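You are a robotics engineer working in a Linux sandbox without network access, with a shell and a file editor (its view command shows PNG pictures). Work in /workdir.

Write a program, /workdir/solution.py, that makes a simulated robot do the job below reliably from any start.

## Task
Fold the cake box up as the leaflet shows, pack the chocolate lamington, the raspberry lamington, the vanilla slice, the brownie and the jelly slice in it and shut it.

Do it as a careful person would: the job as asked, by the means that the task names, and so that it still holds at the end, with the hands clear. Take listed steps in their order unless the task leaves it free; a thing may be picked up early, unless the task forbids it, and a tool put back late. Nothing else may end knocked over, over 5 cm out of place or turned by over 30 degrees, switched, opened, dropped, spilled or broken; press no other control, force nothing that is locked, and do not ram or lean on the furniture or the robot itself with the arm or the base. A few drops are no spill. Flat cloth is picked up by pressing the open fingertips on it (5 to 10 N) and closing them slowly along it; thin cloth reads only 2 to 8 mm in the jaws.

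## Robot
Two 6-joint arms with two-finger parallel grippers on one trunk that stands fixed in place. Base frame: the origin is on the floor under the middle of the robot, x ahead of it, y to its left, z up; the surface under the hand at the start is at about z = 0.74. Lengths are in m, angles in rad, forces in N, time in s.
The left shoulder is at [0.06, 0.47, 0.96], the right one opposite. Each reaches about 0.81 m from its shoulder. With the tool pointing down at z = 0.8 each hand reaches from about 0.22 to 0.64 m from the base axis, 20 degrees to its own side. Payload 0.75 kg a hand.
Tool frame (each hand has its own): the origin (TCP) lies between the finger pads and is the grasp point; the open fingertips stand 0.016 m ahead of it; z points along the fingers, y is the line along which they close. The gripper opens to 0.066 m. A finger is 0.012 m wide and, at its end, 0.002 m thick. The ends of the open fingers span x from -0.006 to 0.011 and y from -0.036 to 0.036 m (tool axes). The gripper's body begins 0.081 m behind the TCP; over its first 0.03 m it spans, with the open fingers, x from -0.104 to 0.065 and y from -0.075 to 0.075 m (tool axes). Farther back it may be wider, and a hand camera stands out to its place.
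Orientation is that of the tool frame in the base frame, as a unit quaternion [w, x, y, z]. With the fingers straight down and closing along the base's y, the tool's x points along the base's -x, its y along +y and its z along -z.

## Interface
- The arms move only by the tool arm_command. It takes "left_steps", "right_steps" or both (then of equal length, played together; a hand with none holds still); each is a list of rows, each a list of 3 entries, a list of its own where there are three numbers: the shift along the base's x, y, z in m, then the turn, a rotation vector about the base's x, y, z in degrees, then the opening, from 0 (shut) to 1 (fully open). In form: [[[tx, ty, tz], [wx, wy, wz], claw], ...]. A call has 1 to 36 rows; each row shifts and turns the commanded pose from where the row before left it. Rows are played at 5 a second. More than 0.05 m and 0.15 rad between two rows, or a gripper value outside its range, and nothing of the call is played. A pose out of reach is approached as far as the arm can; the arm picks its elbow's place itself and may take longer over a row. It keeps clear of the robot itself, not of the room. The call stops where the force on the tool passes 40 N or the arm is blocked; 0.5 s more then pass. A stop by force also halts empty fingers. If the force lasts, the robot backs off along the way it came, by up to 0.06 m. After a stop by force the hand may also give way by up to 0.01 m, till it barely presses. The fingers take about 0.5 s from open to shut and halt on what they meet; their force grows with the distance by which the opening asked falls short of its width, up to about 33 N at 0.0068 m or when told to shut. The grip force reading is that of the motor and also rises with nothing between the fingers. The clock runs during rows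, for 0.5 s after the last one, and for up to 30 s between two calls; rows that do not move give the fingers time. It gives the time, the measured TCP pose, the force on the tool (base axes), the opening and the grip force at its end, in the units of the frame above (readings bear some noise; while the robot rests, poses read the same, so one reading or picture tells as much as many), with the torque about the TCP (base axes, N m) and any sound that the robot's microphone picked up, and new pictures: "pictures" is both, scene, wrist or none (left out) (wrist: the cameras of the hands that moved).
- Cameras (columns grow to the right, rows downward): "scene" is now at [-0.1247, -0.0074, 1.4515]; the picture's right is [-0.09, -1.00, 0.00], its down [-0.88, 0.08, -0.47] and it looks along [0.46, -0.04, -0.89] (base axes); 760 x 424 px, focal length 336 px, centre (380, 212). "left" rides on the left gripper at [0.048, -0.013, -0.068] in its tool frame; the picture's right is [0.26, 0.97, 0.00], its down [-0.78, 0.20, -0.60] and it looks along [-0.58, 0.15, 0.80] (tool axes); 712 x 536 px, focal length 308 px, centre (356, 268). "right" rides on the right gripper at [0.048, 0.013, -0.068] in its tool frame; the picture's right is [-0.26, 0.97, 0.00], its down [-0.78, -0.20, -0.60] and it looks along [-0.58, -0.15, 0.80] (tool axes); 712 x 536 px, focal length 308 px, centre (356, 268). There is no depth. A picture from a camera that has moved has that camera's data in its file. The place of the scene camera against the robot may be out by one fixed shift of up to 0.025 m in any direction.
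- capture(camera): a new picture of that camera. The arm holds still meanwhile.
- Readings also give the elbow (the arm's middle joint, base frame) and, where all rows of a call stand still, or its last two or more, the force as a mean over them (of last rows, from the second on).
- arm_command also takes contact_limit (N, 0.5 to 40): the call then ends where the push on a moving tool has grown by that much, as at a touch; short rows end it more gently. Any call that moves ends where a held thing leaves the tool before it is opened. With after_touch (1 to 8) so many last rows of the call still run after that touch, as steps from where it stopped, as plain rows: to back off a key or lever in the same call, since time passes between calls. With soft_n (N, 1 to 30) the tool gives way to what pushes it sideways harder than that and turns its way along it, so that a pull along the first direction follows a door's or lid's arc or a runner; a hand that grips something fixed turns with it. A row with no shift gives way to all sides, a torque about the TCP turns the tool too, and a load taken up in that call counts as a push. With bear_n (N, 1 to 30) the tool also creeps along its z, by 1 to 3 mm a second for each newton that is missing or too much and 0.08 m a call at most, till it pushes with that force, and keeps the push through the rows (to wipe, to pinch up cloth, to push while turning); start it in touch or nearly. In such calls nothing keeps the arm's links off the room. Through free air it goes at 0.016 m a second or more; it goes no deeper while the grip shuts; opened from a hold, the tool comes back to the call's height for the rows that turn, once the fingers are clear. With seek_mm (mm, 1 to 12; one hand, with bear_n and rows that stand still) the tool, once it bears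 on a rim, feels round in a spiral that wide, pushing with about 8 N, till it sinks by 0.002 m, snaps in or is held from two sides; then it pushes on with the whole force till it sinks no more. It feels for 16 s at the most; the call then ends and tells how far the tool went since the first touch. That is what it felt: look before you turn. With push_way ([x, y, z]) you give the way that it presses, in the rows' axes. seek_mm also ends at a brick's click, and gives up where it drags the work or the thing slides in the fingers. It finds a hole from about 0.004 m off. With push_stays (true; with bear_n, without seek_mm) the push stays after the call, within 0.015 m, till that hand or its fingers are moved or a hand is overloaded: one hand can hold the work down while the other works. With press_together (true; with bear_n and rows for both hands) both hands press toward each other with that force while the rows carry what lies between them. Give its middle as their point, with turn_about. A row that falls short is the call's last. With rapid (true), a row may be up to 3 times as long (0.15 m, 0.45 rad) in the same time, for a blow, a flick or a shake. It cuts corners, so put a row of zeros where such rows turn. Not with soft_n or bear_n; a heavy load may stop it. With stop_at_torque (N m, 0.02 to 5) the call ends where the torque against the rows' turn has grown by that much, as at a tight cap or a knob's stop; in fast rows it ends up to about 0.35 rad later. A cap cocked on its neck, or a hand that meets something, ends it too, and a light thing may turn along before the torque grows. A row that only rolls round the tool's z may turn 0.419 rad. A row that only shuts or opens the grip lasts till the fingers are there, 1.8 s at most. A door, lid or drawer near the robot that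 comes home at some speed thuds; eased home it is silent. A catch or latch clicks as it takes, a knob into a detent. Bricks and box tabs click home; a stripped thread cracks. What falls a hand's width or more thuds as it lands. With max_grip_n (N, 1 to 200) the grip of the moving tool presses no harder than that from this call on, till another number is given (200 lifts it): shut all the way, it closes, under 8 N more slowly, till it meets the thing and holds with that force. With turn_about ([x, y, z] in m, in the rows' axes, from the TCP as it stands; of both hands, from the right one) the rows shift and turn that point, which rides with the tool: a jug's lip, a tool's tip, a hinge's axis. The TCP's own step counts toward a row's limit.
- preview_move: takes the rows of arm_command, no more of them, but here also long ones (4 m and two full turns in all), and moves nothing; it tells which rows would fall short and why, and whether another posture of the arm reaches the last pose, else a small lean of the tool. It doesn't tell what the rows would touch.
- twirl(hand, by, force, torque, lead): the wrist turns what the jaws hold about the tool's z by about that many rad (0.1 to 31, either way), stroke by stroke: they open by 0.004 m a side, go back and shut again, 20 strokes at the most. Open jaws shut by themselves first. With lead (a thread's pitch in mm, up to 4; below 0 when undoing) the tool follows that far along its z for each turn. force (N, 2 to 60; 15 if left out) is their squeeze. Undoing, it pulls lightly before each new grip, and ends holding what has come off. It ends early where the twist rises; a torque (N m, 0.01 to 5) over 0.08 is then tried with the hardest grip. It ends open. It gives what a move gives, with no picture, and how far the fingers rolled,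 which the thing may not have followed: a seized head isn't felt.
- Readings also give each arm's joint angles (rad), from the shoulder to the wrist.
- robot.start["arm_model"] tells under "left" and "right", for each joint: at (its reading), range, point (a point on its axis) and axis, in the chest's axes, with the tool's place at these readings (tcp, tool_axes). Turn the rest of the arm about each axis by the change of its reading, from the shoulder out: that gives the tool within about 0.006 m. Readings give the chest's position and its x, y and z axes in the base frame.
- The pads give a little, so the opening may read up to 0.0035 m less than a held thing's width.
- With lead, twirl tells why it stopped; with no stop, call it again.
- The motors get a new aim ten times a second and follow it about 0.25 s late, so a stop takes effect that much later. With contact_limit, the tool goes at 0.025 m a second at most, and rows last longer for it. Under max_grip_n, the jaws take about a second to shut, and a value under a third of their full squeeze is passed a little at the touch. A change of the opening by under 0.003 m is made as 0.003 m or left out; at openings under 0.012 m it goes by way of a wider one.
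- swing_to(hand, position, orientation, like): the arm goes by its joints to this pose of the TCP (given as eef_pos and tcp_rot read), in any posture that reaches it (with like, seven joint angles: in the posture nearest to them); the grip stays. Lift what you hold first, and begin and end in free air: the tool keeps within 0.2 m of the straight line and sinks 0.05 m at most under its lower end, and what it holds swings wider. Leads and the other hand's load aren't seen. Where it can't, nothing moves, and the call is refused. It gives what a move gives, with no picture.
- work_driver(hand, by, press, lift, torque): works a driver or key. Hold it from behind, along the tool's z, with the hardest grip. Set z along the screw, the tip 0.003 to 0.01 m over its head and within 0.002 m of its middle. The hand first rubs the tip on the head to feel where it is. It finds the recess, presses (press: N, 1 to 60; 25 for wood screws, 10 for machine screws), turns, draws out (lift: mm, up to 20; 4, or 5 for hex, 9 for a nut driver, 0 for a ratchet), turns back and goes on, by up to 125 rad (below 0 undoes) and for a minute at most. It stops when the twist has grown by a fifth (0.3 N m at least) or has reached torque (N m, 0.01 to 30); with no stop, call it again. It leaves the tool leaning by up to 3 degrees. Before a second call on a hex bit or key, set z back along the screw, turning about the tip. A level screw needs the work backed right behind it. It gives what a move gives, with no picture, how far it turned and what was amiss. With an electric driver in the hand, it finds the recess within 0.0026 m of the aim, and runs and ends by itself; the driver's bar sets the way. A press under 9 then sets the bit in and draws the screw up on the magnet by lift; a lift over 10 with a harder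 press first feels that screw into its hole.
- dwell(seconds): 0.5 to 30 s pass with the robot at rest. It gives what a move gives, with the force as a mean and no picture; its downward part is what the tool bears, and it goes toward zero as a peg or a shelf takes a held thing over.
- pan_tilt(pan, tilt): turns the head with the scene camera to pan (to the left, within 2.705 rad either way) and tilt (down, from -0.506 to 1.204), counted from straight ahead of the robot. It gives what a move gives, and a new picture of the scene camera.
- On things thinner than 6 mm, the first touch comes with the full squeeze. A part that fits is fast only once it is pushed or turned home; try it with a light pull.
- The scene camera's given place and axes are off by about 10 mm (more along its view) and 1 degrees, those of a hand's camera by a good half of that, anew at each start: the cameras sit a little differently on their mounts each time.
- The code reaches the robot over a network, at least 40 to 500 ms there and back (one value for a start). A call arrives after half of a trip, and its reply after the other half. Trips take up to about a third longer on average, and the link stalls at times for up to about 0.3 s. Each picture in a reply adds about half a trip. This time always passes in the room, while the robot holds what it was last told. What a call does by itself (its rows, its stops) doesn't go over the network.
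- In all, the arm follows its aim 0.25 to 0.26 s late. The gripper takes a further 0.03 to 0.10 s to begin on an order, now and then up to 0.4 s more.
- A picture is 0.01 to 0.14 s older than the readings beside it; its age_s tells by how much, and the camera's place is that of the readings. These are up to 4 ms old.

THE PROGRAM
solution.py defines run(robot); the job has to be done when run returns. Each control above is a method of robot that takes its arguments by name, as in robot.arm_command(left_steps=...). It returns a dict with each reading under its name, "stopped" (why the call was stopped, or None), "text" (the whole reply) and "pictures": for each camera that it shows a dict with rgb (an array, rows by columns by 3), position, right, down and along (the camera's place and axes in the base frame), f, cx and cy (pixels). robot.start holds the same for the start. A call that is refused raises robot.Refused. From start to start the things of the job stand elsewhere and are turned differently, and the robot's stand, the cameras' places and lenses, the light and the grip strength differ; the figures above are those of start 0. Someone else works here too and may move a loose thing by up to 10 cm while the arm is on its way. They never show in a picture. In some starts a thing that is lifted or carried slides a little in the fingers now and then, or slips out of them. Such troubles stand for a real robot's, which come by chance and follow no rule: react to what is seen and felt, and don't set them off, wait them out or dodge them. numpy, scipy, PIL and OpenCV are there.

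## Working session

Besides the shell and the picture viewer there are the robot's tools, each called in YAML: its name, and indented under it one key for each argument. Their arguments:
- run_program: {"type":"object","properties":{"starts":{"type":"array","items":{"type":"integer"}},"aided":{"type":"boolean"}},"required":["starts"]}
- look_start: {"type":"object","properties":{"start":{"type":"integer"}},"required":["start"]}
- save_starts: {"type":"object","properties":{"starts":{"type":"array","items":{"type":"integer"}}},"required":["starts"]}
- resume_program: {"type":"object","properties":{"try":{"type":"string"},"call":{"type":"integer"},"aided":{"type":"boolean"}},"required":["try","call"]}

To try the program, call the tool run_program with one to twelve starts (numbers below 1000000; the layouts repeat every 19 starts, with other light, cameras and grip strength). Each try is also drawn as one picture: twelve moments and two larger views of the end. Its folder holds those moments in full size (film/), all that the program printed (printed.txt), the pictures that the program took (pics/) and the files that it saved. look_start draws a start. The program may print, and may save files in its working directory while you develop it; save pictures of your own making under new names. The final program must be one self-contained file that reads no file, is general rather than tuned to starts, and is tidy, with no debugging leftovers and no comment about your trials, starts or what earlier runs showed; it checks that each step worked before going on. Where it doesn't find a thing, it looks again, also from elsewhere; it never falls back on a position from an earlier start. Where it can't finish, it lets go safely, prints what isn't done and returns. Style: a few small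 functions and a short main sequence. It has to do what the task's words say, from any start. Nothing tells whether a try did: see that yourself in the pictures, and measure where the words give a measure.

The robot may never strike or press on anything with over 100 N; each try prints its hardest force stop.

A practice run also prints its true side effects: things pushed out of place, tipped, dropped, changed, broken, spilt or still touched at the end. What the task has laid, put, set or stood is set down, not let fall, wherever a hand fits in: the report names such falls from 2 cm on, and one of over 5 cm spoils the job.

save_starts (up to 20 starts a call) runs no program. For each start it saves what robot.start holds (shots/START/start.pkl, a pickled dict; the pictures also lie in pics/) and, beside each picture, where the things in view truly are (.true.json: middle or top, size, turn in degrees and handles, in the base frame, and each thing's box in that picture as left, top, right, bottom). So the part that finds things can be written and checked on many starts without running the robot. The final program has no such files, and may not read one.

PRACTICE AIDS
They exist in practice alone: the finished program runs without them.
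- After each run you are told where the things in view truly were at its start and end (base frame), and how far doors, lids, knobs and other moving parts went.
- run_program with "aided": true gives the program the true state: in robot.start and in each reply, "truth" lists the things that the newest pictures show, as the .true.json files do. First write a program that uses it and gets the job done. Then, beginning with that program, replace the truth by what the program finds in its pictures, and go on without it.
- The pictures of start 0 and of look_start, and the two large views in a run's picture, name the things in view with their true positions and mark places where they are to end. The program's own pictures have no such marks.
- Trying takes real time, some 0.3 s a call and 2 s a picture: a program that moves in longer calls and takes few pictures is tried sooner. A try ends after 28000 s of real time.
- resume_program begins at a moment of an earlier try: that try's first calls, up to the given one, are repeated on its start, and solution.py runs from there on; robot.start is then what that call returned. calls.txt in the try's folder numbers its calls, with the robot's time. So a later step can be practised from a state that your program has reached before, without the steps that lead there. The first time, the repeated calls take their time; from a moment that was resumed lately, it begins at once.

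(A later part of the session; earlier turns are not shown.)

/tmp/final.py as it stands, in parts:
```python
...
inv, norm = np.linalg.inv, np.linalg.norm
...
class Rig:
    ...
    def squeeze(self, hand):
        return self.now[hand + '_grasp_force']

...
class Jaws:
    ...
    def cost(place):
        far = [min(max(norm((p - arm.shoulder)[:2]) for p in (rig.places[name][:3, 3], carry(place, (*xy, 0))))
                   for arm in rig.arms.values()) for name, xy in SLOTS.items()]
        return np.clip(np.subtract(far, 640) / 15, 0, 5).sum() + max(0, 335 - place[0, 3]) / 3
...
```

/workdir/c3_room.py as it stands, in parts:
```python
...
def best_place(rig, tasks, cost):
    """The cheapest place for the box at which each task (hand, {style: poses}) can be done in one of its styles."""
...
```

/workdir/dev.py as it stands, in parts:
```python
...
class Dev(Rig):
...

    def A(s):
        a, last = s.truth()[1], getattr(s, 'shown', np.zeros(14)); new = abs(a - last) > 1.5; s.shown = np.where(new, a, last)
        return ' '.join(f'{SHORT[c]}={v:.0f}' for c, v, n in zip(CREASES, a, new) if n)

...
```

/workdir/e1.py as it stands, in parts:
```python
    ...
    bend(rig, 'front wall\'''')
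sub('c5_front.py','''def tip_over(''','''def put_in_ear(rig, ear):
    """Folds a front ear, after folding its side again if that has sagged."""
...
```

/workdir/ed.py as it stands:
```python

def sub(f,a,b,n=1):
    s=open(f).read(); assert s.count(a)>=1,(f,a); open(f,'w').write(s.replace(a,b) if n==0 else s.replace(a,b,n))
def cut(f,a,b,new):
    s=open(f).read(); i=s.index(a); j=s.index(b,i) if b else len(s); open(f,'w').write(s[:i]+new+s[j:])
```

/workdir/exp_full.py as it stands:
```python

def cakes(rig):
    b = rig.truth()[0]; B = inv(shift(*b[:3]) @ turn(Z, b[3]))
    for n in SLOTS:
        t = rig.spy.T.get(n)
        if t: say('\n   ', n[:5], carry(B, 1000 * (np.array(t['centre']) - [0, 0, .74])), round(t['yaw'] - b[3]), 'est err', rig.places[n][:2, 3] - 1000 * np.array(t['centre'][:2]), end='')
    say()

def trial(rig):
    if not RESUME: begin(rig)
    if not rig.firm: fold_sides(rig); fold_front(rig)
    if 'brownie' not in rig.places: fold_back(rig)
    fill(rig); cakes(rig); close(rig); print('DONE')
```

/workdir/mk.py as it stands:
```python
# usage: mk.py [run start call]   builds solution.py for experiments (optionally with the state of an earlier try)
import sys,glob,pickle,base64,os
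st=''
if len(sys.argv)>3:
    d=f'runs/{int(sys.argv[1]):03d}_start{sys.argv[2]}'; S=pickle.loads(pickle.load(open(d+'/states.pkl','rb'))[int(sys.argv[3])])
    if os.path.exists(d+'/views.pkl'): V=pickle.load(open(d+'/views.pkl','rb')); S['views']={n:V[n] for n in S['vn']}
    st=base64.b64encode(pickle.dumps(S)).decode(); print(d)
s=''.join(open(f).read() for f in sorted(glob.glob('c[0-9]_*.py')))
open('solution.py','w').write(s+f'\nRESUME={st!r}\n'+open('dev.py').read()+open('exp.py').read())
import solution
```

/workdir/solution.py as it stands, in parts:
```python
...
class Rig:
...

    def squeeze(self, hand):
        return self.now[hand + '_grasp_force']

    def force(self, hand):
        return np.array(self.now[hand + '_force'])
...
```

```bash
cd /workdir && cat c3_room.py c4_fold.py c6_lid.py
```

```text
# ---------------------------------------------------------------- making room for a step

class Room:
    """The table's near edge and a height map of what stands on it, from the scene pictures."""
    CELLS = np.mgrid[100:900:5, -500:950:5, 0:1][..., 0].transpose(1, 2, 0)

    def __init__(self, rig):
        table, card, x = False, False, self.CELLS[..., 0]
        for picture in rig.views:
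            uv = picture.project(rig.camera(picture), self.CELLS)[0]
            red, warm, light = (sample(picture.colour[..., i], uv) for i in range(3))
            table = table | (light > -.55) & (red < .07)
            card = card | (light > -.7) & (red >= .07) & (red < .5) & (warm > .01) & (x < 680)
        self.edge = min(320, np.percentile(x[opened(table, 7).argmax(0), 0][60:240], 30))
        free = opened(~opened(~(table | card), 2), 5)
        parts = cv2.connectedComponents(free.astype(np.uint8), connectivity=4)[1]
        free = parts == np.bincount(parts[parts > 0]).argmax()
        board = (abs(carry(inv(rig.places['board']), self.CELLS)[..., :2]) - (75, 135)).max(2)
        tall = opened(~free & (x > 320) & (board > 35), 7)
        depth = np.cumsum(tall, 0) * tall - cv2.distanceTransform((~tall).astype(np.uint8), cv2.DIST_L2, 5)
        self.height = np.maximum(8.5 * depth, 40 - 2 * np.maximum(board, 0))

    def clearance(self, points):
        """About how far these points are from the things on the table."""
        return (points[..., 2] - sample(self.height, (points[..., 1::-1] - self.CELLS[0, 0, 1::-1]) / 5)) / 2

    def margin(self, poses):
        """By how much a hand at these poses clears those things, and keeps over the table where it works low."""
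        low = [T[0, 3] - self.edge for T in poses if T[2, 3] < 50]
        return min([(self.clearance(hand_balls(poses)) - HAND[:, 3]).min() + 8, *low])


MASS_CENTRE = (0, 77, 0)


def approach(rig, goal, height=None):
    """Brings the open left hand to a pose near the box, and makes sure that the box is still there."""
    before = rig.box()
    rig.travel('left', goal, 66, height)
    rig.disturbed(6, 1.5)
    rig.look('scene')
    rig.look('left')
    if norm(gap(before, rig.box()) * [1, 1, 1, 0, 0, 3]) > 25:
        raise Astray


def inspect(rig):
    """Looks at the whole box from above."""
    rig.travel('left', shift(*carry(rig.box(), (-30, 0, rig.ceiling + 60))) @ turn(Y, 15) @ DOWN)
    rig.look('left')


def take(rig, grip, jaws=30.):
    """Comes down on an upright wall, at a pose given against the box, and grips it."""
    approach(rig, shift(z=60) @ rig.box() @ grip)
    goal = rig.box() @ grip
    rig.settle('left', shift(z=34) @ goal, jaws, 1.5)
    rig.move('left', (goal, jaws))
    rig.grip('left', 0)


def drag(rig, goal):
    """Slides the flat blank to a place on the table under two fingertips, which go abreast so that both bear on it."""
    way = (heading(gap(rig.box(), goal)) + 90) % 180 - 90
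    grasp = turn(Z, np.clip(way, -60, 60) - heading(rig.box()[:3, 0])) @ shift(z=3) @ DOWN
    approach(rig, shift(z=60) @ rig.box() @ grasp)
    rig.settle('left', shift(z=6) @ rig.box() @ grasp, 66, 2)
    here, d = rig.box() @ grasp, gap(rig.box(), goal)[:2]
    push = rig.press('left', here, 66, 19) * -Z
    before, extra = rig.tool('left'), np.zeros(2)
    say(rig.st('left'), end='')
    for shares in (np.linspace(.1, 1, 10), [1], [1]):
        rig.move('left', *[(shift(*u * d + extra) @ here, 66, push) for u in shares])
        moved = gap(before, rig.tool('left'))[:2]
        extra += np.clip(d - moved, -25, 25)
        say(rig.st('left'), end='')
    rig.disturbed(8, 3, shift(*moved))
    rig.move('left', (rig.tool('left'), 66, push / 2), (rig.tool('left'), 66), (shift(z=70) @ rig.tool('left'), 66))


def path_to(rig, goal):
    return [nudge(rig.box(), u * gap(rig.box(), goal)) for u in np.linspace(0, 1, 5)]


def side_grips(rig, goal):
    """The ways in which the left hand can take the box to this pose by an upright side, with their margins."""
    sides = [PANELS[side][1][0] for side in ('right side', 'left side') if rig.angle(side) > 60]
    grips = [shift(x, 0, 32) @ turn(X, lean) @ turn(Z, yaw) @ DOWN for x in sides for yaw in (90, -90) for lean in (0, -20)]
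    ways = [[T @ grip for T in path_to(rig, goal)] for grip in grips]
    return [(rig.margin('left', way[::2], 0) - way[0][2, 2] * 30 - 30, way) for way in ways]


def shove(rig, goal):
    """Takes the box by a side and sets it down at this pose."""
    way = max(side_grips(rig, goal), key=lambda grip: min(15, grip[0]))[1]
    take(rig, inv(rig.box()) @ way[0])
    before = rig.tool('left')
    rig.move('left', *[(shift(z=3) @ T, 0) for T in way], (way[-1], 0), mm=15)
    say('shove', rig.st('left'), end='')
    rig.disturbed(5, 2, rig.tool('left') @ inv(before))
    rig.grip('left', 30)
    rig.move('left', (shift(z=50) @ rig.tool('left'), 30), (shift(z=90) @ rig.tool('left'), 66), mm=20)


def is_flat(rig):
    return max(rig.angle('right side'), rig.angle('left side')) < 60


def best_place(rig, tasks, cost):
    """The cheapest place for the box at which each task (hand, {style: poses}) can be done in one of its styles."""
    room, here, outline, flat = Room(rig), rig.box(), rig.outline(), is_flat(rig)
    yaws = [heading(here[:3, 0])] if flat else range(-24, 33, 8)
    places = [shift(x, y) @ turn(Z, yaw) for x in range(280, 481, 15) for y in range(0, 441, 15 if flat else 30) for yaw in yaws]
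    best, chosen = -np.inf, None
    for place in [here] + sorted(places, key=cost):
        if 10 - cost(place) <= best:
            break
        M, floor = place @ inv(here), max(best + cost(place), (best + cost(place)) / 10)
        least = min(10, room.clearance(carry(M, outline)).min() + 5, carry(place, MASS_CENTRE)[0] - room.edge - 75)
        if least < 0 and place is not here:
            continue
        styles = []
        for hand, ways in tasks:
            if least > floor:
                margins = {style: min(least, room.margin(M @ way)) for style, way in ways.items()}
                margins = {style: min(m, rig.margin(hand, M @ ways[style], floor)) for style, m in margins.items() if m > floor}
                styles.append(max(margins, key=margins.get, default=None))
                least = margins.get(styles[-1], -np.inf)
        if least > floor and place is not here:
            passing = [room.clearance(carry(T @ inv(here), outline)).min() for T in path_to(rig, place)]
            way = min(min(passing) - min(0, passing[0]) + 10, 10 if flat else max(m for m, _ in side_grips(rig, place)) + 5)
            least = min(least, way) if way >= 0 else -np.inf
        if least > floor:
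            best, chosen = min(least, 10 * least) - cost(place), (place, styles, least)
    return chosen


def near(x, y, yaw=0.):
    """A cost for places of the box that favours one at which the left arm has a good posture."""
    return lambda place: norm([place[0, 3] - x, (place[1, 3] - y) / 2, 2 * (heading(place[:3, 0]) - yaw)]) / 8


def arrange(rig, cost, *tasks, bother=5):
    """Moves the box, if that is worth the bother, to where the tasks can be done. Gives the style for each."""
    here = rig.box()

    def effort(place):
        d = gap(here, place)
        return cost(place) + (bother + norm(d * [1, 1, 0, 0, 0, 2]) / 80 if d.any() else 0)

    place, styles, least = best_place(rig, [(hand, {k: np.array(v) for k, v in ways.items()}) for hand, ways in tasks], effort)
    say('arrange', here[:2, 3], '->', place[:2, 3], f'{heading(place[:3, 0]):.0f}', styles, f'{least:.0f}')
    for _ in range(3):
        if norm(gap(rig.box(), place)[:2]) < 14 and (is_flat(rig) or abs(gap(rig.box(), place)[5]) < 5):
            break
        (drag if is_flat(rig) else shove)(rig, place)
        rig.look('scene')
        rig.look('left')
        say('arranged', gap(place, rig.box()))
    return styles


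# ---------------------------------------------------------------- folding with one hand

class Jaws:
    """Poses of a hand that closes across a crease, in that crease's frame (x out along the flat panel, z up)."""

    def __init__(self, rig, frame, hand='left', camera_side=(-1, 1, 0), skew=0.):
        self.rig, self.frame, self.hand = rig, frame, hand
        self.flip, self.skew = np.sign(self.F[:3, 1] @ camera_side), skew

    @property
    def F(self):
        return self.frame()

    def at(self, x, z, lean=0., jaws=66., finger=0, y=0.):
        """Waypoint with the outer (1) or inner (-1) fingertip, or their middle (0), at x, y, z; the hand leans outward."""
        T = self.F @ shift(x, y, z) @ turn(Y, lean) @ shift(-finger * jaws / 2, 0, 4.5 * abs(sin(self.skew)))
        return T @ turn(X, self.skew) @ turn(Z, -90 * self.flip) @ DOWN, jaws

    def tip(self, finger):
        return carry(inv(self.F) @ self.rig.tool(self.hand), finger * self.flip * self.rig.width(self.hand) / 2 * Y)

    def lean(self):
        z = (inv(self.F) @ self.rig.tool(self.hand))[:3, 2]
        return np.degrees(np.arctan2(-z[0], -z[2]))

    def torque(self):
        return self.F[:3, 1] @ self.rig.now[self.hand + '_wrist_torque']

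    def swept(self, x, z, lean, about, degrees):
        """The hand's poses, from where it is, as it shifts and leans about a point."""
        F, here = self.F, self.rig.tool(self.hand)
        about = self.tip(0) if about is None else np.asarray(about, float)
        return [F @ shift(x * u, 0, z * u) @ turn(Y, lean * u, about) @ inv(F) @ here
                for u in np.linspace(0, 1, int(abs(lean) / degrees - .01) + 2)]

    def step(self, x=0., z=0., lean=0., about=None, degrees=6., **options):
        """Shifts and leans the hand's aim, so that a push that it exerts is kept."""
        rig, hand = self.rig, self.hand
        way = [rig.arms[hand].forward(q)[0] for q in rig.solve(hand, self.swept(x, z, lean, about, degrees))]
        aim = nudge(rig.aim[hand], -rig.trim[hand])
        return rig.play({hand: [(nudge(aim, gap(way[0], T)), rig.jaws[hand]) for T in way[1:]]}, degrees=8, **options)

    def go(self, x=0., z=0., lean=0., about=None, degrees=6., **options):
        """Shifts and leans the hand from where it is."""
        jaws = self.rig.jaws[self.hand]
        return self.rig.move(self.hand, *[(T, jaws) for T in self.swept(x, z, lean, about, degrees)[1:]], degrees=8, **options)

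    def leave(self, mm=70.):
        """Draws the hand back along its fingers."""
        return self.go(mm * sin(self.lean()), mm * cos(self.lean()), mm=15)


def inward(rig, hand):
    """Which way along a crease the middle of the box lies."""
    return np.sign(carry(inv(hand.F), rig.box()[:3, 3])[1])


def pinch_ear(rig, ear):
    """Raises a flat ear a little: one fingertip holds the side down, the other lifts the ear's end by friction."""
    hand = Jaws(rig, lambda: rig.hinge(ear))
    y = 4 * inward(rig, hand)
    approach(rig, hand.at(64, 50, 5.5, finger=1, y=y)[0])
    rig.settle('left', *hand.at(62, 9, 5.5, finger=1, y=y))
    rig.look('left')
    rig.settle('left', *hand.at(60.5, 3.5, 5.5, finger=1, y=y))
    rig.press('left', *hand.at(60.5, 0, 5.5, finger=1, y=y), 26)
    least = hand.torque()
    say('pinch', rig.st('left', hand.F, hand.flip), f'L{hand.lean():.1f} T{least:.2f}', end='')
    for n in range(12):
        hand.step(lean=-(1.5 if n == 0 else .5))
        least = min(least, hand.torque())
        if hand.torque() > least + .45:
            break
    say(' n', n, rig.st('left', hand.F, hand.flip), f'L{hand.lean():.1f} T{hand.torque():.2f}')
    rig.grip('left', 0, 8)
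    say(rig.st('left', hand.F, hand.flip), end='')
    hand.step(lean=.8 * rig.angle(ear) - 43, about=hand.tip(-1), degrees=6)
    say(rig.st('left', hand.F, hand.flip), end='')
    rig.grip('left', 66)
    hand.go(z=50, lean=30)
    rig.judge(*[{ear: angle} for angle in (18, 0, 30)])


def raise_side(rig, side, ear, skew, tilt=54):
    """Takes the raised ear edge to edge and bends the side up by it."""
    hand = Jaws(rig, lambda: rig.hinge(side), skew=skew)
    e = rig.angle(ear)
    y = (93 + 38 * cos(e)) * np.sign((inv(hand.F) @ rig.hinge(ear))[1, 3])
    approach(rig, hand.at(27, 45, y=y)[0], 50)
    rig.settle('left', *hand.at(27, 21, y=y))
    for z in max(5., 38 * sin(e) - 5) - np.array([0, 1.5, 3]):
        rig.settle('left', *hand.at(27, z, y=y), .7)
        say('edge', rig.st('left', hand.F), end='')
        rig.grip('left', 0, 25)
        say(rig.st('left', hand.F), end='')
        if rig.width('left') > 40:
            break
        rig.move('left', hand.at(27, z + 12, jaws=0, y=y), hand.at(27, z + 12, y=y))
    else:
        return rig.judge(*[{ear: angle} for angle in (0, 7, 14)])
    hand.go(z=4, lean=-tilt, about=(0, 0, 0))
    say(rig.st('left', hand.F), end='')
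    rig.wait(5)
    hand.go(z=3, lean=.5 * tilt, about=(0, 0, 0))
    say(rig.st('left', hand.F), end='')
    held = rig.width('left') > 40
    rig.grip('left', 58)
    hand.leave(50)
    rig.expect(side, 26, 1)
    rig.judge(*[{}] if held else [{side: angle, ear: e} for angle in (26, 12, 0, 40)])


def forked(hand, length, depth, angle, lean=None, jaws=0., out=0., back=0.):
    """Waypoint at which a panel at this angle has its edge so deep on the outer finger, and the jaws shut on it."""
    lean = min(12, 87 - angle) if lean is None else lean
    up, across, normal = (np.array([sin(a), cos(a)]) for a in (lean, lean + 90, -angle))
    edge = length * np.array([cos(angle), sin(angle)]) - 1.5 * normal
    tip = edge + (back - depth) * up + (out - .095 * depth) * across
    width = (3 + (edge - tip) @ normal) / sin(angle + lean)
    return hand.at(*tip, lean, jaws or width, 1)[0], jaws


def fork(rig, hand, length, depth, start, end, hold):
    """Draws a panel whose edge lies on the outer finger into the jaws, bends it over and lets it come back."""
    rig.move('left', *[forked(hand, length, depth, a) for a in np.linspace(start, end, 18)], degrees=6, max_grip_n=200)
    say(rig.st('left', hand.F, hand.flip), end='')
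    rig.wait(hold)
    rest = set_after(end - 4, hold)
    rig.move('left', *[forked(hand, length, depth, a, 87 - a) for a in np.linspace(end, rest, 10)[1:]], degrees=7)
    say(rig.st('left', hand.F, hand.flip), end='')
    return rest


def fold_side(rig, side, skew, end=144, hold=30):
    """Catches the edge of a side that stands a little off the table, and folds it."""
    hand = Jaws(rig, lambda: rig.hinge(side), skew=skew)
    approach(rig, forked(hand, 53, 0, rig.angle(side), 12, 66, 8, 28)[0], 50)
    start = rig.angle(side)
    depth = min(30, (53 * sin(start) - .5) / cos(12))
    jaws = min(66, depth / np.tan(np.radians(start + 12)) + 26)
    rig.settle('left', *forked(hand, 53, depth, start, 12, jaws, 6, depth + 8))
    rig.settle('left', *forked(hand, 53, depth, start, 12, jaws, 5, 2), tries=1)
    rig.settle('left', *forked(hand, 53, depth, start, 12, jaws), tries=1)
    say(f'fold d{depth:.0f}', rig.st('left', hand.F, hand.flip), end='')
    rig.move('left', forked(hand, 53, depth, start, 12, jaws - 20), forked(hand, 53, depth, start), mm=3)
    say(rig.st('left', hand.F, hand.flip), end='')
    fork(rig, hand, 53, depth, start, end, hold)
    rig.grip('left', 36)
    hand.leave(depth + 30)
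    rig.judge(*[{side: angle} for angle in (82, 66, 48, start)])


def put_up_side(rig, side):
    """Takes a side on toward upright from wherever it stands. A skewed hand keeps the wrist from straightening."""
    hands = {skew: Jaws(rig, lambda: rig.hinge(side), skew=skew) for skew in (0, 10, -10, 18, -18)}
    ears = [name for name in CREASES if PANELS[name][0] == side]
    ears = [max(ears, key=rig.angle)] if max(map(rig.angle, ears)) > 7 else ears

    def raising(ear, hand):
        across, y = Jaws(rig, lambda: rig.hinge(ear)), 130 * np.sign((inv(hand.F) @ rig.hinge(ear))[1, 3])
        way = [across.at(28, 0, 6), across.at(18, 21, -40)] + [hand.at(27 * cos(a), 5 + 27 * sin(a), -a, y=y) for a in (0, 25, 36, 45, 54)]
        return [waypoint[0] for waypoint in way]

    tasks = [{skew: [forked(hand, 53, 24, a)[0] for a in (26, 75, 100, 112, 124, 134, 144)] for skew, hand in hands.items()}]
    if rig.angle(side) < 17:
        tasks.append({(ear, skew): raising(ear, hand) for skew, hand in hands.items() for ear in ears})
    cost = near(345 if 'right' in side else 420, 320, heading(rig.box()[:3, 0]))
    skew, *start = arrange(rig, cost, *[('left', task) for task in tasks])
    for ear, slant in start:
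        for _ in range(2):
            if rig.angle(ear) < 11:
                pinch_ear(rig, ear)
        if rig.angle(ear) >= 6:
            raise_side(rig, side, ear, slant)
    if rig.angle(side) >= 17:
        fold_side(rig, side, skew)


# ---------------------------------------------------------------- the lid

def lifted(rig, degrees):
    """The motion that swings the lid up from the table about the back wall's foot."""
    F = rig.hinge('back wall')
    return turn(F[:3, 1], -degrees, F[:3, 3])


def rolled(hand, length, angle, push=0., slack=0., pin=35):
    """Waypoint at which the inner fingertip pins the lid down and the outer finger holds a flap at this angle."""
    lean = np.interp(angle, (70, 120, 140, 160), (-8, -34, -34, -26))
    edge = np.array([pin + length * cos(angle) + 1.5 * sin(angle), length * sin(angle) - 1.5 * cos(angle) - 1.5])
    on_edge = edge @ [cos(lean) - .095 * sin(lean), -sin(lean) - .095 * cos(lean)]
    on_back = (1.5 + pin * sin(angle) + 1.5 * cos(angle)) / sin(angle + lean)
    return *hand.at(-pin, 1.5, lean, slack + (on_edge if angle + lean < 85 else on_back), -1), -push * Z


def fold_flap(rig, flap, end=160, hold=12, newtons=25):
    """Folds a wing or the flap of the raised lid.

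    With the outer finger under its edge, the inner fingertip takes the lid down to the table, where it is folded.
    """
    flat = rig.box() @ shift(z=1.5) @ flat_hinge(flap)
    hand, start = Jaws(rig, lambda: flat), rig.angle('back wall') + rig.angle('lid')
    wing = 'wing' in flap
    length = 42 if wing else 44

    def hovering(slope, up=0., out=0.):
        tip = carry(lifted(rig, slope) @ flat, (length - 75 + out + .35 * slope * wing, 0, 1.5 + up))
        x, y, z = carry(inv(flat), tip)
        return hand.at(x, z, 35 - slope * (not wing), 66, -1, y)

    def poses(style):
        hand.flip, hand.skew = style
        way = [hovering(start, 60, 30), hovering(start), hovering(landing), hand.at(21, 0, 20)]
        way += [forked(hand, length, 28, a) for a in range(45, 126, 20)] + [rolled(hand, length, a) for a in (70, 120, 160) * wing]
        return [waypoint[0] for waypoint in way]

    landing = np.degrees(38 / (PANELS[flap][1][1] - 96.5 - 31 * (not wing)))
    styles = {(flip, skew): poses((flip, skew)) for skew in (0, 20, -20) for flip in (1, -1)}
    (hand.flip, hand.skew), = arrange(rig, near(415, 320, -8) if 'left' in flap else near(385, 325, 4), ('left', styles))
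    flat = rig.box() @ shift(z=1.5) @ flat_hinge(flap)
    approach(rig, hovering(start, 60, 30)[0])
    start = rig.angle('back wall') + rig.angle('lid')
    flat = rig.box() @ shift(z=1.5) @ flat_hinge(flap)
    rig.settle('left', *hovering(start, 12, 26))
    rig.settle('left', *hovering(start, 5, 2), tries=1)
    say('curl', rig.st('left'), end='')
    rig.move('left', *[hovering(slope) for slope in np.linspace(start, landing, 6)], degrees=6)
    say(rig.st('left'), end='')
    for lean, jaws in ((35, 56), (30, 46), (22, 38), (12, 32)):
        rig.move('left', (*hand.at(length - 21, -1, lean, jaws, 1), -4 * Z), mm=4)
        say(rig.st('left'), end='')
    rest = fork(rig, hand, length, 28, 45, 126 if wing else 113, 0)
    grasp = rig.tool('left')
    if wing:
        x, _, z = hand.tip(0)
        flat = flat @ shift(x - z * np.tan(np.radians(hand.lean())))
        rig.move('left', rolled(hand, length, rest, slack=5), mm=5)
        say(rig.st('left'), end='')
        push = rig.press('left', *rolled(hand, length, rest, slack=5)[:2], newtons)
        say(rig.st('left'), end='')
        way = [rolled(hand, length, a, push) for a in np.linspace(rest, end, 13)]
        ironing = [(*hand.at(-24, z, lean, jaws, 1), -push * Z) for z, lean, jaws in ((6, -14, 22), (3, 2, 36))]
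        rig.move('left', *way)
        say(push, rig.st('left'), end='')
        rig.move('left', *ironing)
        say(rig.st('left'), end='')
        rig.wait(hold)
        back = [(T, jaws, force / 2) for T, jaws, force in (ironing[0], *way[:4:-2])]
        rig.move('left', *back, rolled(hand, length, 85, slack=5), degrees=7)
        say(rig.st('left'), end='')
        grasp = hand.at(-3, 16, -10)[0]
        rig.move('left', (grasp, 24), (grasp, 0), max_grip_n=15)
    rig.move('left', *[(lifted(rig, slope) @ grasp, 0) for slope in np.linspace(0, start, 6)], degrees=7)
    say(rig.st('left'), end='')
    rig.grip('left', 40)
    rig.move('left', (rig.tool('left') @ shift(z=-70), 40), mm=15)
    rig.judge(*[{flap: angle} for angle in ((96, 80, 64, 45, 22, 0) if wing else (57, 72, 40, 20, 0))])
```

```bash
cd /workdir && cat c7_cake.py c8_shut.py
```

```text
# ---------------------------------------------------------------- the cakes

def brown(red, warm, light):
    return (abs(red - .54) < .26) & (warm > -.12) & (light < .15) & (red - 2 * warm - .3 * light > .18)


def rosy(red, warm, light):
    return (red > .4) & (warm < -.03) & (light > -.5) | (red > .9)


def yellow(red, warm, light):
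    return (red > .05) & (warm > -.015) & (light > .15) & (light - 2 * red - warm > -.25)


def white(red, warm, light):
    return (abs(red - .2) < .13) & (abs(warm + .135) < .115) & (light > .1)


# thing: size, depth of its coloured part, test for its colour (against the table's), and its usual colour
LOOKS = {
    'chocolate lamington': ((44, 44, 28), 25, brown, (.41, .04, -.2)),
    'raspberry lamington': ((44, 44, 28), 25, rosy, (.58, -.26, .3)),
    'vanilla slice': ((36, 54, 27), 2, yellow, (.19, .06, .55)),
    'brownie': ((36, 54, 24), 24, brown, (.42, .04, -.62)),
    'jelly slice': ((36, 54, 26), 4, rosy, (1.1, -.2, -.1)),
    'board': ((150, 270, 10), 5, white, (.17, -.09, .45)),
}


def block(name):
    """The corners of a thing's coloured part."""
    size, depth = LOOKS[name][:2]
    return np.array([(x * size[0], y * size[1], size[2] - z) for x in (-.5, .5) for y in (-.5, .5) for z in (0, depth)])


def sightings(picture, camera, name, guess, radius):
    """The patches that could be a cake or the board, standing within radius of the guess and as high: mismatch, outline, place."""
    (test, usual), corners, found = LOOKS[name][2:], block(name), []
    for outline, free, colour in picture.patches(test):
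        x, y, _ = picture.on_plane(camera, outline, guess[2, 3] + corners[:, 2].mean()).mean(0)
        place, off = pose(guess[:3, :3], (x, y, guess[2, 3])), norm([x, y] - guess[:2, 3])
        share = cv2.contourArea(outline) / cv2.contourArea(picture.hull(camera, carry(place, corners)))
        if off < radius and .35 < share < 1.5:
            found.append((norm((colour / max(1, colour[0] / 1.1) - usual) * [.5, 1, 1]) + .5 * abs(share - .85) + .1 * off / radius, free, place))
    return sorted(found, key=lambda sighting: sighting[0])


def find(picture, camera, name, guess, radius):
    """The pose of the best of those sightings, or None."""
    for _, free, place in sightings(picture, camera, name, guess, radius):
        return picture.fit_block(camera, free, block(name), place)


SLOTS = {'chocolate lamington': (-33, -38), 'raspberry lamington': (33, -38),
         'vanilla slice': (0, 28), 'brownie': (50, 28), 'jelly slice': (-50, 28)}
# The outline of the fingers and the cameras across the jaws: x and z from the fingertips.
PROFILE = np.linspace([(-110, 0, -98), (-55, 0, -98), (-31, 0, -75), (5, 0, 0), (21, 0, -75), (32, 0, -82), (60, 0, -82)],
                      [(-55, 0, -98), (-31, 0, -75), (-5, 0, 0), (21, 0, -75), (32, 0, -82), (60, 0, -82), (60, 0, -105)], 20).reshape(-1, 3)


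def slot(rig, name):
    return rig.box() @ shift(*SLOTS[name], 3)


def cake_grip(spin, lean):
    """The hand's pose against a cake: closing across its width (spin 90 or 270) or its length."""
    return shift(z=12) @ turn(Z, spin) @ turn(Y, -lean) @ DOWN


def span(name, spin):
    return LOOKS[name][0][spin % 180 == 0]


def off_others(rig, name, points):
    """How far these points are from the other cakes."""
    return min((abs(carry(inv(rig.places[other]), points)) - np.multiply(LOOKS[other][0], (.5, .5, 1))).max(1).min()
               for other in SLOTS if other != name)


def grip_margin(rig, hand, name, T, jaws):
    """By how much a hand can reach this pose from above, and keeps off the box's walls and the other cakes there."""
    P = carry(inv(rig.box()) @ T, PROFILE)
    walls = np.maximum(abs(abs(P[:, :2]).max(1) - 92) - 6, P[:, 2] - 55).min()
    fingers = [(x * (5 + .3 * h), y * (jaws / 2 + 2.4 + .2 * h), -h) for x in (-1, 0, 1) for y in (-1, 1) for h in (0, 8, 16)]
    least = min(walls + 3, off_others(rig, name, carry(T, fingers)) - 2)
    return min(least, rig.margin(hand, [T, shift(z=80) @ T], 0) - 2) if least > 0 else least


def best_carry(rig, name, source, target):
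    """How best to take a cake from one place to another: merit (below 0 if it can't be), hand, grip, turn of the cake."""
    options = []
    for hand in OFFSET:
        for lean in (0, 12, 24, 30, 35, -12):
            pick, put = ({spin: grip_margin(rig, hand, name, T @ cake_grip(spin, lean), span(name, spin) + room)
                          for spin in range(0, 360, 90)} for T, room in ((source, 22), (target, 2)))
            for a in pick:
                for b in put:
                    if span(name, a) == span(name, b):
                        ease = 1 - abs(lean) / 150 - .4 * (span(name, a) > 50) - .02 * (a != b)
                        options.append((min(pick[a], put[b], 5) * ease, hand, (a, lean), b - a))
    return max(options)


def surface(rig, place):
    """This pose, set on what lies under it: the box's floor, the board or the table."""
    on_box, on_board = (abs(carry(inv(T), place[:3, 3])[:2]) for T in (rig.box(), rig.places['board']))
    return shift(z=(3 if (on_box < 92).all() else 10 if (on_board < (75, 135)).all() else 0) - place[2, 3]) @ place


def spot(rig, picture, name, radius):
    """Looks for a cake within radius of where it was. Tells whether it is there."""
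    for _ in range(2):
        place = find(picture, rig.camera(picture), name, rig.places[name], radius)
        if place is None:
            return False
        old, step = rig.places[name], 90 if 'lamington' in name else 180
        place = surface(rig, place @ turn(Z, -step * round(gap(old, place)[5] / step)))
        rig.places[name] = place
        if abs(place[2, 3] - old[2, 3]) < 1:
            break
    return True


def shows(rig, picture, name):
    """Whether a cake's colour shows where its top is taken to be."""
    (width, length, height), _, test, _ = LOOKS[name]
    top = [(x * width, y * length, height) for x, y in product(np.linspace(-.4, .4, 9), repeat=2)]
    uv = picture.project(rig.camera(picture), carry(rig.places[name], top))[0]
    return test(*[sample(cv2.blur(plane, (5, 5)), uv) for plane in cv2.split(picture.colour)]).mean() > .5


def pick(rig, hand, name, grip):
    """Takes a cake gently. Tells whether it is in the jaws."""
    width = span(name, grip[0])
    jaws = min(66, width + 16)
    rig.travel(hand, shift(z=65) @ rig.places[name] @ cake_grip(*grip), height=75 if rig.tool(hand)[1, 3] < rig.box()[1, 3] + 80 else None)
    for height in (65, 32):
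        before = rig.places[name]
        rig.settle(hand, shift(z=height) @ before @ cake_grip(*grip), 66, 2 if height > 40 else 1)
        if not spot(rig, rig.capture(hand), name, 40) or norm(gap(before, rig.places[name])) > (25 if height > 40 else 8):
            return False
        say('spot', gap(before, rig.places[name])[[0, 1, 5]], end='')
    goal = rig.places[name] @ cake_grip(*grip)
    rig.settle(hand, shift(z=24) @ goal, jaws)
    rig.settle(hand, goal, jaws, 2.5, 1)
    rig.grip(hand, 0, 3)
    say(rig.st(hand), end='')
    if abs(rig.width(hand) + 4 - width) < 6:
        return True
    release(rig, hand, jaws)
    return False


def release(rig, hand, jaws):
    rig.grip(hand, jaws)
    rig.move(hand, (shift(z=65) @ rig.tool(hand), jaws))


def deliver(rig, hand, name, grip, width):
    """Brings the cake in the jaws down on the place that is noted for it. Tells whether it got there."""
    rig.move(hand, (shift(z=max(0, 70 - rig.tool(hand)[2, 3])) @ rig.tool(hand), 0))
    rig.travel(hand, shift(z=80) @ rig.places[name] @ grip, 0, 100)
    corners = np.array(list(product((-.65, .65), (-.65, .65), (-.2, 1.2)))) * LOOKS[name][0]
    try:
        for camera in ('scene', hand):
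            rig.look(camera, carry(rig.tool(hand) @ inv(grip), corners))
    except Astray:
        return False
    for height in (60, 10, 0):
        goal = shift(z=height) @ rig.places[name] @ grip
        rig.settle(hand, goal, 0, 1.2, 2 if height else 1)
        say(rig.st(hand), end='')
        if rig.width(hand) < width - 8 or norm(gap(rig.tool(hand), goal)[:3]) > 8:
            return False
    return True


def put(rig, hand, name, target):
    """Sets the cake in the jaws down at a place, or else back where it stood. Tells whether it is seen there."""
    width, source = rig.width(hand), rig.places[name]
    grip = inv(source) @ rig.tool(hand)
    rig.places[name] = target
    if not deliver(rig, hand, name, grip, width):
        rig.places[name] = source
        if rig.width(hand) > width - 8:
            say('BACK', end=' ')
            rig.travel(hand, shift(z=60) @ source @ grip, 0, 100)
            for height in (40, 10, 0):
                rig.settle(hand, shift(z=height) @ source @ grip, 0, 1.2, 1)
            release(rig, hand, width + 9)
        rig.grip(hand, 66)
        return False
    release(rig, hand, width + 9)
    rig.grip(hand, 66)
    picture = rig.capture(hand)
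    return shows(rig, picture, name) or spot(rig, picture, name, 30)


def find_board(rig, picture):
    """Looks for the board in a scene picture. Tells whether its place is known."""
    board = find(picture, rig.camera(picture), 'board', rig.places['board'] if 'board' in rig.places else shift(450, -100), 330)
    if board is not None:
        rig.places['board'] = board
    return 'board' in rig.places


def packed(rig, name):
    return name in rig.places and norm(gap(slot(rig, name), rig.places[name])[:2]) < 14


def tell_apart(rig, picture, names):
    """Looks for these cakes about the board and the box, each in a patch of its own. Gives the names of those that don't show."""
    guess, known = rig.places['board'] @ shift(z=10), [rig.places[name] for name in SLOTS if name not in names]
    between = np.linspace(guess[:2, 3], rig.box()[:2, 3])
    options = [[s for s in sightings(picture, rig.camera(picture), name, guess, 700)
                if norm(between - s[2][:2, 3], axis=1).min() < 220][:3] + [(.6, None, None)] for name in names]

    def mismatch(choice):
        places = known + [place for *_, place in choice if place is not None]
        clashes = sum(norm(gap(a, b)[:2]) < 25 for a, b in combinations(places, 2))
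        return 10 * clashes + sum(sighting[0] ** 2 for sighting in choice)

    missing = []
    for name, (*_, place) in zip(names, min(product(*options), key=mismatch)):
        if place is not None:
            rig.places[name] = place
        if place is None or not spot(rig, picture, name, 20):
            missing.append(name)
    return missing


def over(rig, place):
    """A hand, and a pose for it from which its camera has this place in view."""
    hand = min(OFFSET, key=lambda hand: norm(place[:3, 3] - rig.arms[hand].shoulder))
    way = heading(place[:3, 3] - rig.arms[hand].shoulder)
    return hand, rig.arms[hand].drawn_in(shift(*place[:2, 3], 200) @ turn(Z, way) @ shift(-90) @ DOWN)


def survey(rig):
    """Finds the board and the cakes that are not packed: from the head, else from above the board or the box."""
    rig.park('left')
    rig.park('right')
    picture = rig.look('scene')
    find_board(rig, picture)
    rig.views = rig.views[:1] + [picture]
    missing = tell_apart(rig, picture, [name for name in SLOTS if not packed(rig, name)])
    for place in (rig.places['board'], rig.box()):
        if missing:
            hand, view = over(rig, place)
            rig.travel(hand, view)
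            missing = tell_apart(rig, rig.capture(hand), missing)
            rig.park(hand)
    if missing:
        raise Failed(f'the {missing[0]} is not to be seen')


def halfway(rig, name):
    """A free place on the board from which the other hand can take a cake on, with the merit of the worse leg."""
    places = [rig.places['board'] @ shift(x, y, 10) for x in range(-44, 45, 22) for y in range(-102, 103, 17)]
    free = [T for T in places if off_others(rig, name, T[None, :3, 3]) > 36]
    free.sort(key=lambda T: norm((T[:3, 3] - rig.arms['left'].shoulder)[:2]))
    merits = [min(best_carry(rig, name, *leg)[0] for leg in ((rig.places[name], T), (T, slot(rig, name)))) for T in free[:8:2]]
    return max(zip(merits, free[:8:2]), key=lambda option: option[0], default=(-1, None))


def pack(rig, name):
    """Takes a cake to its place in the box with the hand that reaches both; else to a place in between."""
    merit, hand, grip, spin = best_carry(rig, name, rig.places[name], slot(rig, name))
    better, stop = halfway(rig, name) if merit < 2.5 else (-1, None)
    direct = better < max(0, merit + .3)
    if not direct:
        merit, hand, grip, spin = best_carry(rig, name, rig.places[name], stop)
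    say('pack', name, hand, grip, spin, f'{merit:.1f}', direct, end=' ')
    if merit <= 0:
        return make_ready(rig)
    rig.park('left' if hand == 'right' else 'right')
    if hand not in rig.mount:
        rig.travel(hand, rig.box() @ shift(0, -170, 110) @ turn(Z, 75) @ turn(Y, -10) @ DOWN, height=110)
        rig.look(hand)
    if not (pick(rig, hand, name, grip) and put(rig, hand, name, (slot(rig, name) if direct else stop) @ turn(Z, spin))):
        rig.places[name] = rig.places['board'] @ shift(z=10)
        survey(rig)


# ---------------------------------------------------------------- shutting the lid

LID = ('back wall', 'lid', 'lid flap')


def abreast(rig, point, lean):
    """Pose of the right hand in front of the box, with the upper corners of both fingertips side by side at this point."""
    return rig.box() @ shift(*point) @ turn(Z, 90) @ turn(Y, -lean) @ DOWN @ shift(4.8)


def on_lid(rig, panel, y, off, *angles):
    """A point on the outside of the lid or its flap, with the back wall, the lid and the flap at these angles."""
    frames = rig.bent(dict(zip(LID, angles)))
    return carry(inv(rig.box()) @ frames[panel], (0, y, -1.5 - off))


def astride(rig, wall, lid, y, off=0.):
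    """Waypoint with one left fingertip on the lid's back and, once that is low enough, the other behind the back wall."""
    tip = on_lid(rig, 'lid', y, off, wall, lid)
    reach = np.array([0, 98, 40]) - tip
    lean, jaws = min(38, -heading(reach[1:]) % 360), min(66, norm(reach))
    return rig.box() @ shift(*tip) @ turn(X, -lean) @ shift(y=jaws / 2 + 1) @ DOWN, jaws


def sweep(rig):
    """The left fingertip's way, for astride. It slides toward the hinge as it pushes, so that its friction holds the box down.

    A lid that has sprung open again is pushed next to its crease, which would otherwise give way before the back wall.
    """
    wall, lid = rig.angle('back wall'), rig.angle('lid')
    if lid > 25:
        return [(wall, lid, 200, 45), (wall, lid, 167, 15), (wall, lid, 165, 0), (90, min(lid + 6, 60), 165, 0), (90, 64, 207, 0)]
    return [(wall, lid, 375, 30), (wall, lid, 340, 22), (wall, lid, 324, 0), (max(wall, 55), lid + 2, 314, 0),
            (86, max(lid + 4, 10), 290, 0), (90, max(lid + 8, 25), 250, 0), (90, 46, 212, 0), (90, 64, 207, 0)]


def push_lid(rig, way):
    for a, b in zip(way, way[1:]):
        rig.move('left', *[astride(rig, *state) for state in np.linspace(a, b, 5)], mm=12)
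        say(rig.st('left'), end='')


def lower_lid(rig, lean):
    """Swings the lid most of the way down with the left hand, while the right keeps the box from sliding."""
    rig.park('left')
    rig.travel('right', abreast(rig, (0, -150, 100), lean), height=100)
    rig.disturbed(6, 1.5)
    rig.look('scene')
    rig.look('right')
    rig.settle('right', abreast(rig, (0, -110, 42), lean), 66, 2)
    rig.move('right', (abreast(rig, (0, -99, 42), lean), 66))
    say('stop', lean, rig.st('right'), end='')
    above, *way = sweep(rig)
    rig.travel('left', *astride(rig, *above))
    rig.settle('left', *astride(rig, *way[0]), 2)
    if rig.angle('lid') <= 25:
        push_lid(rig, way[:4])
        rig.judge(*[{'back wall': wall, 'lid': lid} for wall, lid in ((86, 9), (65, 33), (45, 56))], hand='right')
        way = sweep(rig)[1:] if rig.angle('lid') > 25 else way[3:]
    push_lid(rig, way[:-1])
    rig.move('right', (abreast(rig, (0, -140, 70), lean), 66))
    push_lid(rig, way[-2:])


def follow(rig, **goals):
    """Moves the hands to a waypoint each, and makes up half of what they fall short on the next move."""
    rig.play({hand: rig.as_read(hand, [goal]) for hand, goal in goals.items()}, mm=5)
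    for hand, goal in goals.items():
        error = gap(rig.tool(hand), goal[0])[:3]
        rig.trim[hand][:3] += .5 * error
        say(hand[0], *error.round().astype(int), end=' ')
    say(rig.st(max(goals))[1:], end=' ')


def poise_lid(rig, lean, lid=66):
    """Holds the lid at this angle, as seen from the front. Gives by how much it lags behind the left fingertip."""
    rig.move('right', (abreast(rig, (0, -150, 115), lean), 66), mm=20)
    lag = 0.
    for _ in range(3):
        for _ in range(3):
            follow(rig, left=(*astride(rig, 90, lid + lag, 207), -4 * Z))
        rig.expect('back wall', 89.5, 1)
        rig.expect('lid', lid, 5)
        rig.expect('lid flap', rig.angle('lid flap'), 8)
        rig.disturbed(4, 1)
        rig.look('scene')
        rig.look('right')
        error = 90 + lid - rig.angle('back wall') - rig.angle('lid')
        lag = np.clip(lag + error, -10, 10)
        say(f'lag {lag:.1f}', end=' ')
        if abs(error) < 2:
            break
    return lag


def tuck_flap(rig, lean, lag):
    """The right fingertips bend the flap in and lead it down inside the front wall, while the left hand lowers the lid.

    Tells whether it is seen to be inside.
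    """
    rest, ahead = rig.angle('lid flap'), rig.box()[:3, 1]
    for lid, flap, along, off in ((66, rest, 27, 25), (66, rest, 27, 8), (66, rest + 4, 27, 0), (66, 84, 27, 0), (67, 97, 27, 0),
                                  (68, 104, 27, 0), (71, 105, 27, 0), (74, 105, 26, 0), (77, 103, 24, 0), (80, 100, 21, 0),
                                  (82, 97, 17, 0), (82, 92, 17, 10)):
        push = ahead * 2.2 * max(0, flap - rest) / along * (not off)
        follow(rig, left=(*astride(rig, 90, lid + lag, 207), -push - 4 * Z),
               right=(abreast(rig, on_lid(rig, 'lid flap', 333 + along, off, 90, lid, flap), lean), 66, push))
    rig.move('right', (abreast(rig, (0, -115, 80), lean), 66), (abreast(rig, (0, -150, 115), lean), 66))
    follow(rig, left=(*astride(rig, 90, 82 + lag, 207), -4 * Z))
    rig.expect('back wall', 89, 1)
    rig.judge(*[{'lid': 83, 'lid flap': flap} for flap in (92, 56, 40)], hand='right')
    return rig.angle('lid flap') > 76


def swing_shut(rig, lean):
    """Lowers the lid, tucks its flap in, and holds it down till its crease has eased."""
    lower_lid(rig, lean)
    ahead = rig.box()[:3, 1]
    for _ in range(4):
        lag = poise_lid(rig, lean)
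        if tuck_flap(rig, lean, lag):
            for lid in (87, 90, 90):
                follow(rig, left=(*astride(rig, 90, lid + lag, 207), -5 * Z - 2 * ahead))
            rig.wait(30)
            break
    rig.move('left', *[(nudge(rig.tool('left'), np.r_[back * ahead + up * Z, 0, 0, 0]), 66) for back, up in ((20, 40), (110, 110))])
    say(rig.st('left'), end='')


def press_lid(rig, lean):
    """Presses a lid whose flap is in down till it is level, and keeps it there till its crease has eased."""
    rig.park('left')
    rig.travel('right', abreast(rig, (0, -62, 110), lean))
    rig.settle('right', abreast(rig, (0, -62, 100), lean), 66, 2)
    for z in (66, 58, 55, 55):
        follow(rig, right=(abreast(rig, (0, -62, z + 9.6 * sin(lean)), lean), 66))
    rig.wait(30)
    rig.move('right', *[(abreast(rig, point, lean), 66) for point in ((0, -62, 80), (0, -150, 115))])
    say(rig.st('right'), end='')


def opening(rig):
    return 180 - rig.angle('back wall') - rig.angle('lid')


def shut(rig):
    _, lean = arrange(rig, lambda place: max(0, 335 - place[0, 3]) / 3, *shutting(rig), bother=9)
    outcomes = [dict(zip(LID, angles)) for angles in ((89, 89, 90), (89, 81, 88), (88, 68, 62), (70, 55, 60), (53, 53, 60), (40, 30, 60))]
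    if opening(rig) > 14:
        swing_shut(rig, lean)
        rig.judge(*outcomes, hand='right')
    if opening(rig) <= 14:
        press_lid(rig, lean)
        rig.judge(*outcomes, hand='right')


def shutting(rig):
    """What the two hands have to reach to shut the lid."""
    left = [astride(rig, *angles)[0] for angles in sweep(rig)[2::2] + [(90, 88, 207)]]
    return ('left', {0: left}), ('right', {lean: [abreast(rig, (0, y, 85), lean) for y in (-150, -55)] for lean in (45, 55)})


def stretch(rig):
    """A cost for places of the box: how far the hands must stretch to take each cake straight to its slot."""
    def cost(place):
        far = [min(max(norm((p - arm.shoulder)[:2]) for p in (rig.places[name][:3, 3], carry(place, (*xy, 0))))
                   for arm in rig.arms.values()) for name, xy in SLOTS.items()]
        return np.clip(np.subtract(far, 640) / 15, 0, 5).sum() + max(0, 335 - place[0, 3]) / 3
    return cost
```

```bash
cd /workdir && cat > /tmp/e.py <<'EOF'
from ed import *
sub('dev.py',"    def A(s):","    def squeeze(self, hand):\n        return self.now[hand + '_grasp_force']\n\n    def A(s):")
f='c3_room.py'
sub(f,"best, chosen = min(least, 10 * least) - cost(place), (place, styles, least)","best, chosen = min(least, 10 * least) - cost(place), (place, styles)")
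sub(f,"place, styles, least = best_place(","place, styles = best_place(")
sub(f,", styles, f'{least:.0f}')",", styles)")
EOF
PYTHONPATH=/workdir python3 /tmp/e.py; python3 fin.py /tmp/fin.py; awk 'length>140' /tmp/fin.py; cp exp_full.py exp.py; python3 mk.py
```

```text
unused: []
long lines: 3 lines: 1933
LOCKED = {'front wall': 90, 'wall top': 79, 'inner wall': 101, 'right side': 89, 'left side': 90, 'right front ear': 90, 'left front ear': 90}
            found.append((norm((colour / max(1, colour[0] / 1.1) - usual) * [.5, 1, 1]) + .5 * abs(share - .85) + .1 * off / radius, free, place))
                      [(-55, 0, -98), (-31, 0, -75), (-5, 0, 0), (21, 0, -75), (32, 0, -82), (60, 0, -82), (60, 0, -105)], 20).reshape(-1, 3)
```

```bash
cd /workdir && cat > /tmp/e.py <<'EOF'
from ed import *
sub('c5_front.py',"LOCKED = {'front wall': 90, 'wall top': 79, 'inner wall': 101, 'right side': 89, 'left side': 90, 'right front ear': 90, 'left front ear': 90}",
"LOCKED = {'front wall': 90, 'wall top': 79, 'inner wall': 101,\n          'right side': 89, 'left side': 90, 'right front ear': 90, 'left front ear': 90}")
f='c7_cake.py'
sub(f,"""            found.append((norm((colour / max(1, colour[0] / 1.1) - usual) * [.5, 1, 1]) + .5 * abs(share - .85) + .1 * off / radius, free, place))
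""","""            tint = norm((colour / max(1, colour[0] / 1.1) - usual) * [.5, 1, 1])
            found.append((tint + .5 * abs(share - .85) + .1 * off / radius, free, place))
""")
sub(f,"""PROFILE = np.linspace([(-110, 0, -98), (-55, 0, -98), (-31, 0, -75), (5, 0, 0), (21, 0, -75), (32, 0, -82), (60, 0, -82)],
                      [(-55, 0, -98), (-31, 0, -75), (-5, 0, 0), (21, 0, -75), (32, 0, -82), (60, 0, -82), (60, 0, -105)], 20).reshape(-1, 3)
""","""CONTOUR = [(-110, 0, -98), (-55, 0, -98), (-31, 0, -75), (-5, 0, 0), (5, 0, 0), (21, 0, -75), (32, 0, -82), (60, 0, -82), (60, 0, -105)]
PROFILE = np.linspace(CONTOUR[:-1], CONTOUR[1:], 20).reshape(-1, 3)
""")
EOF
PYTHONPATH=/workdir python3 /tmp/e.py; python3 fin.py /tmp/fin.py; python3 mk.py
```

```text
unused: []
long lines: 0 lines: 1935
```

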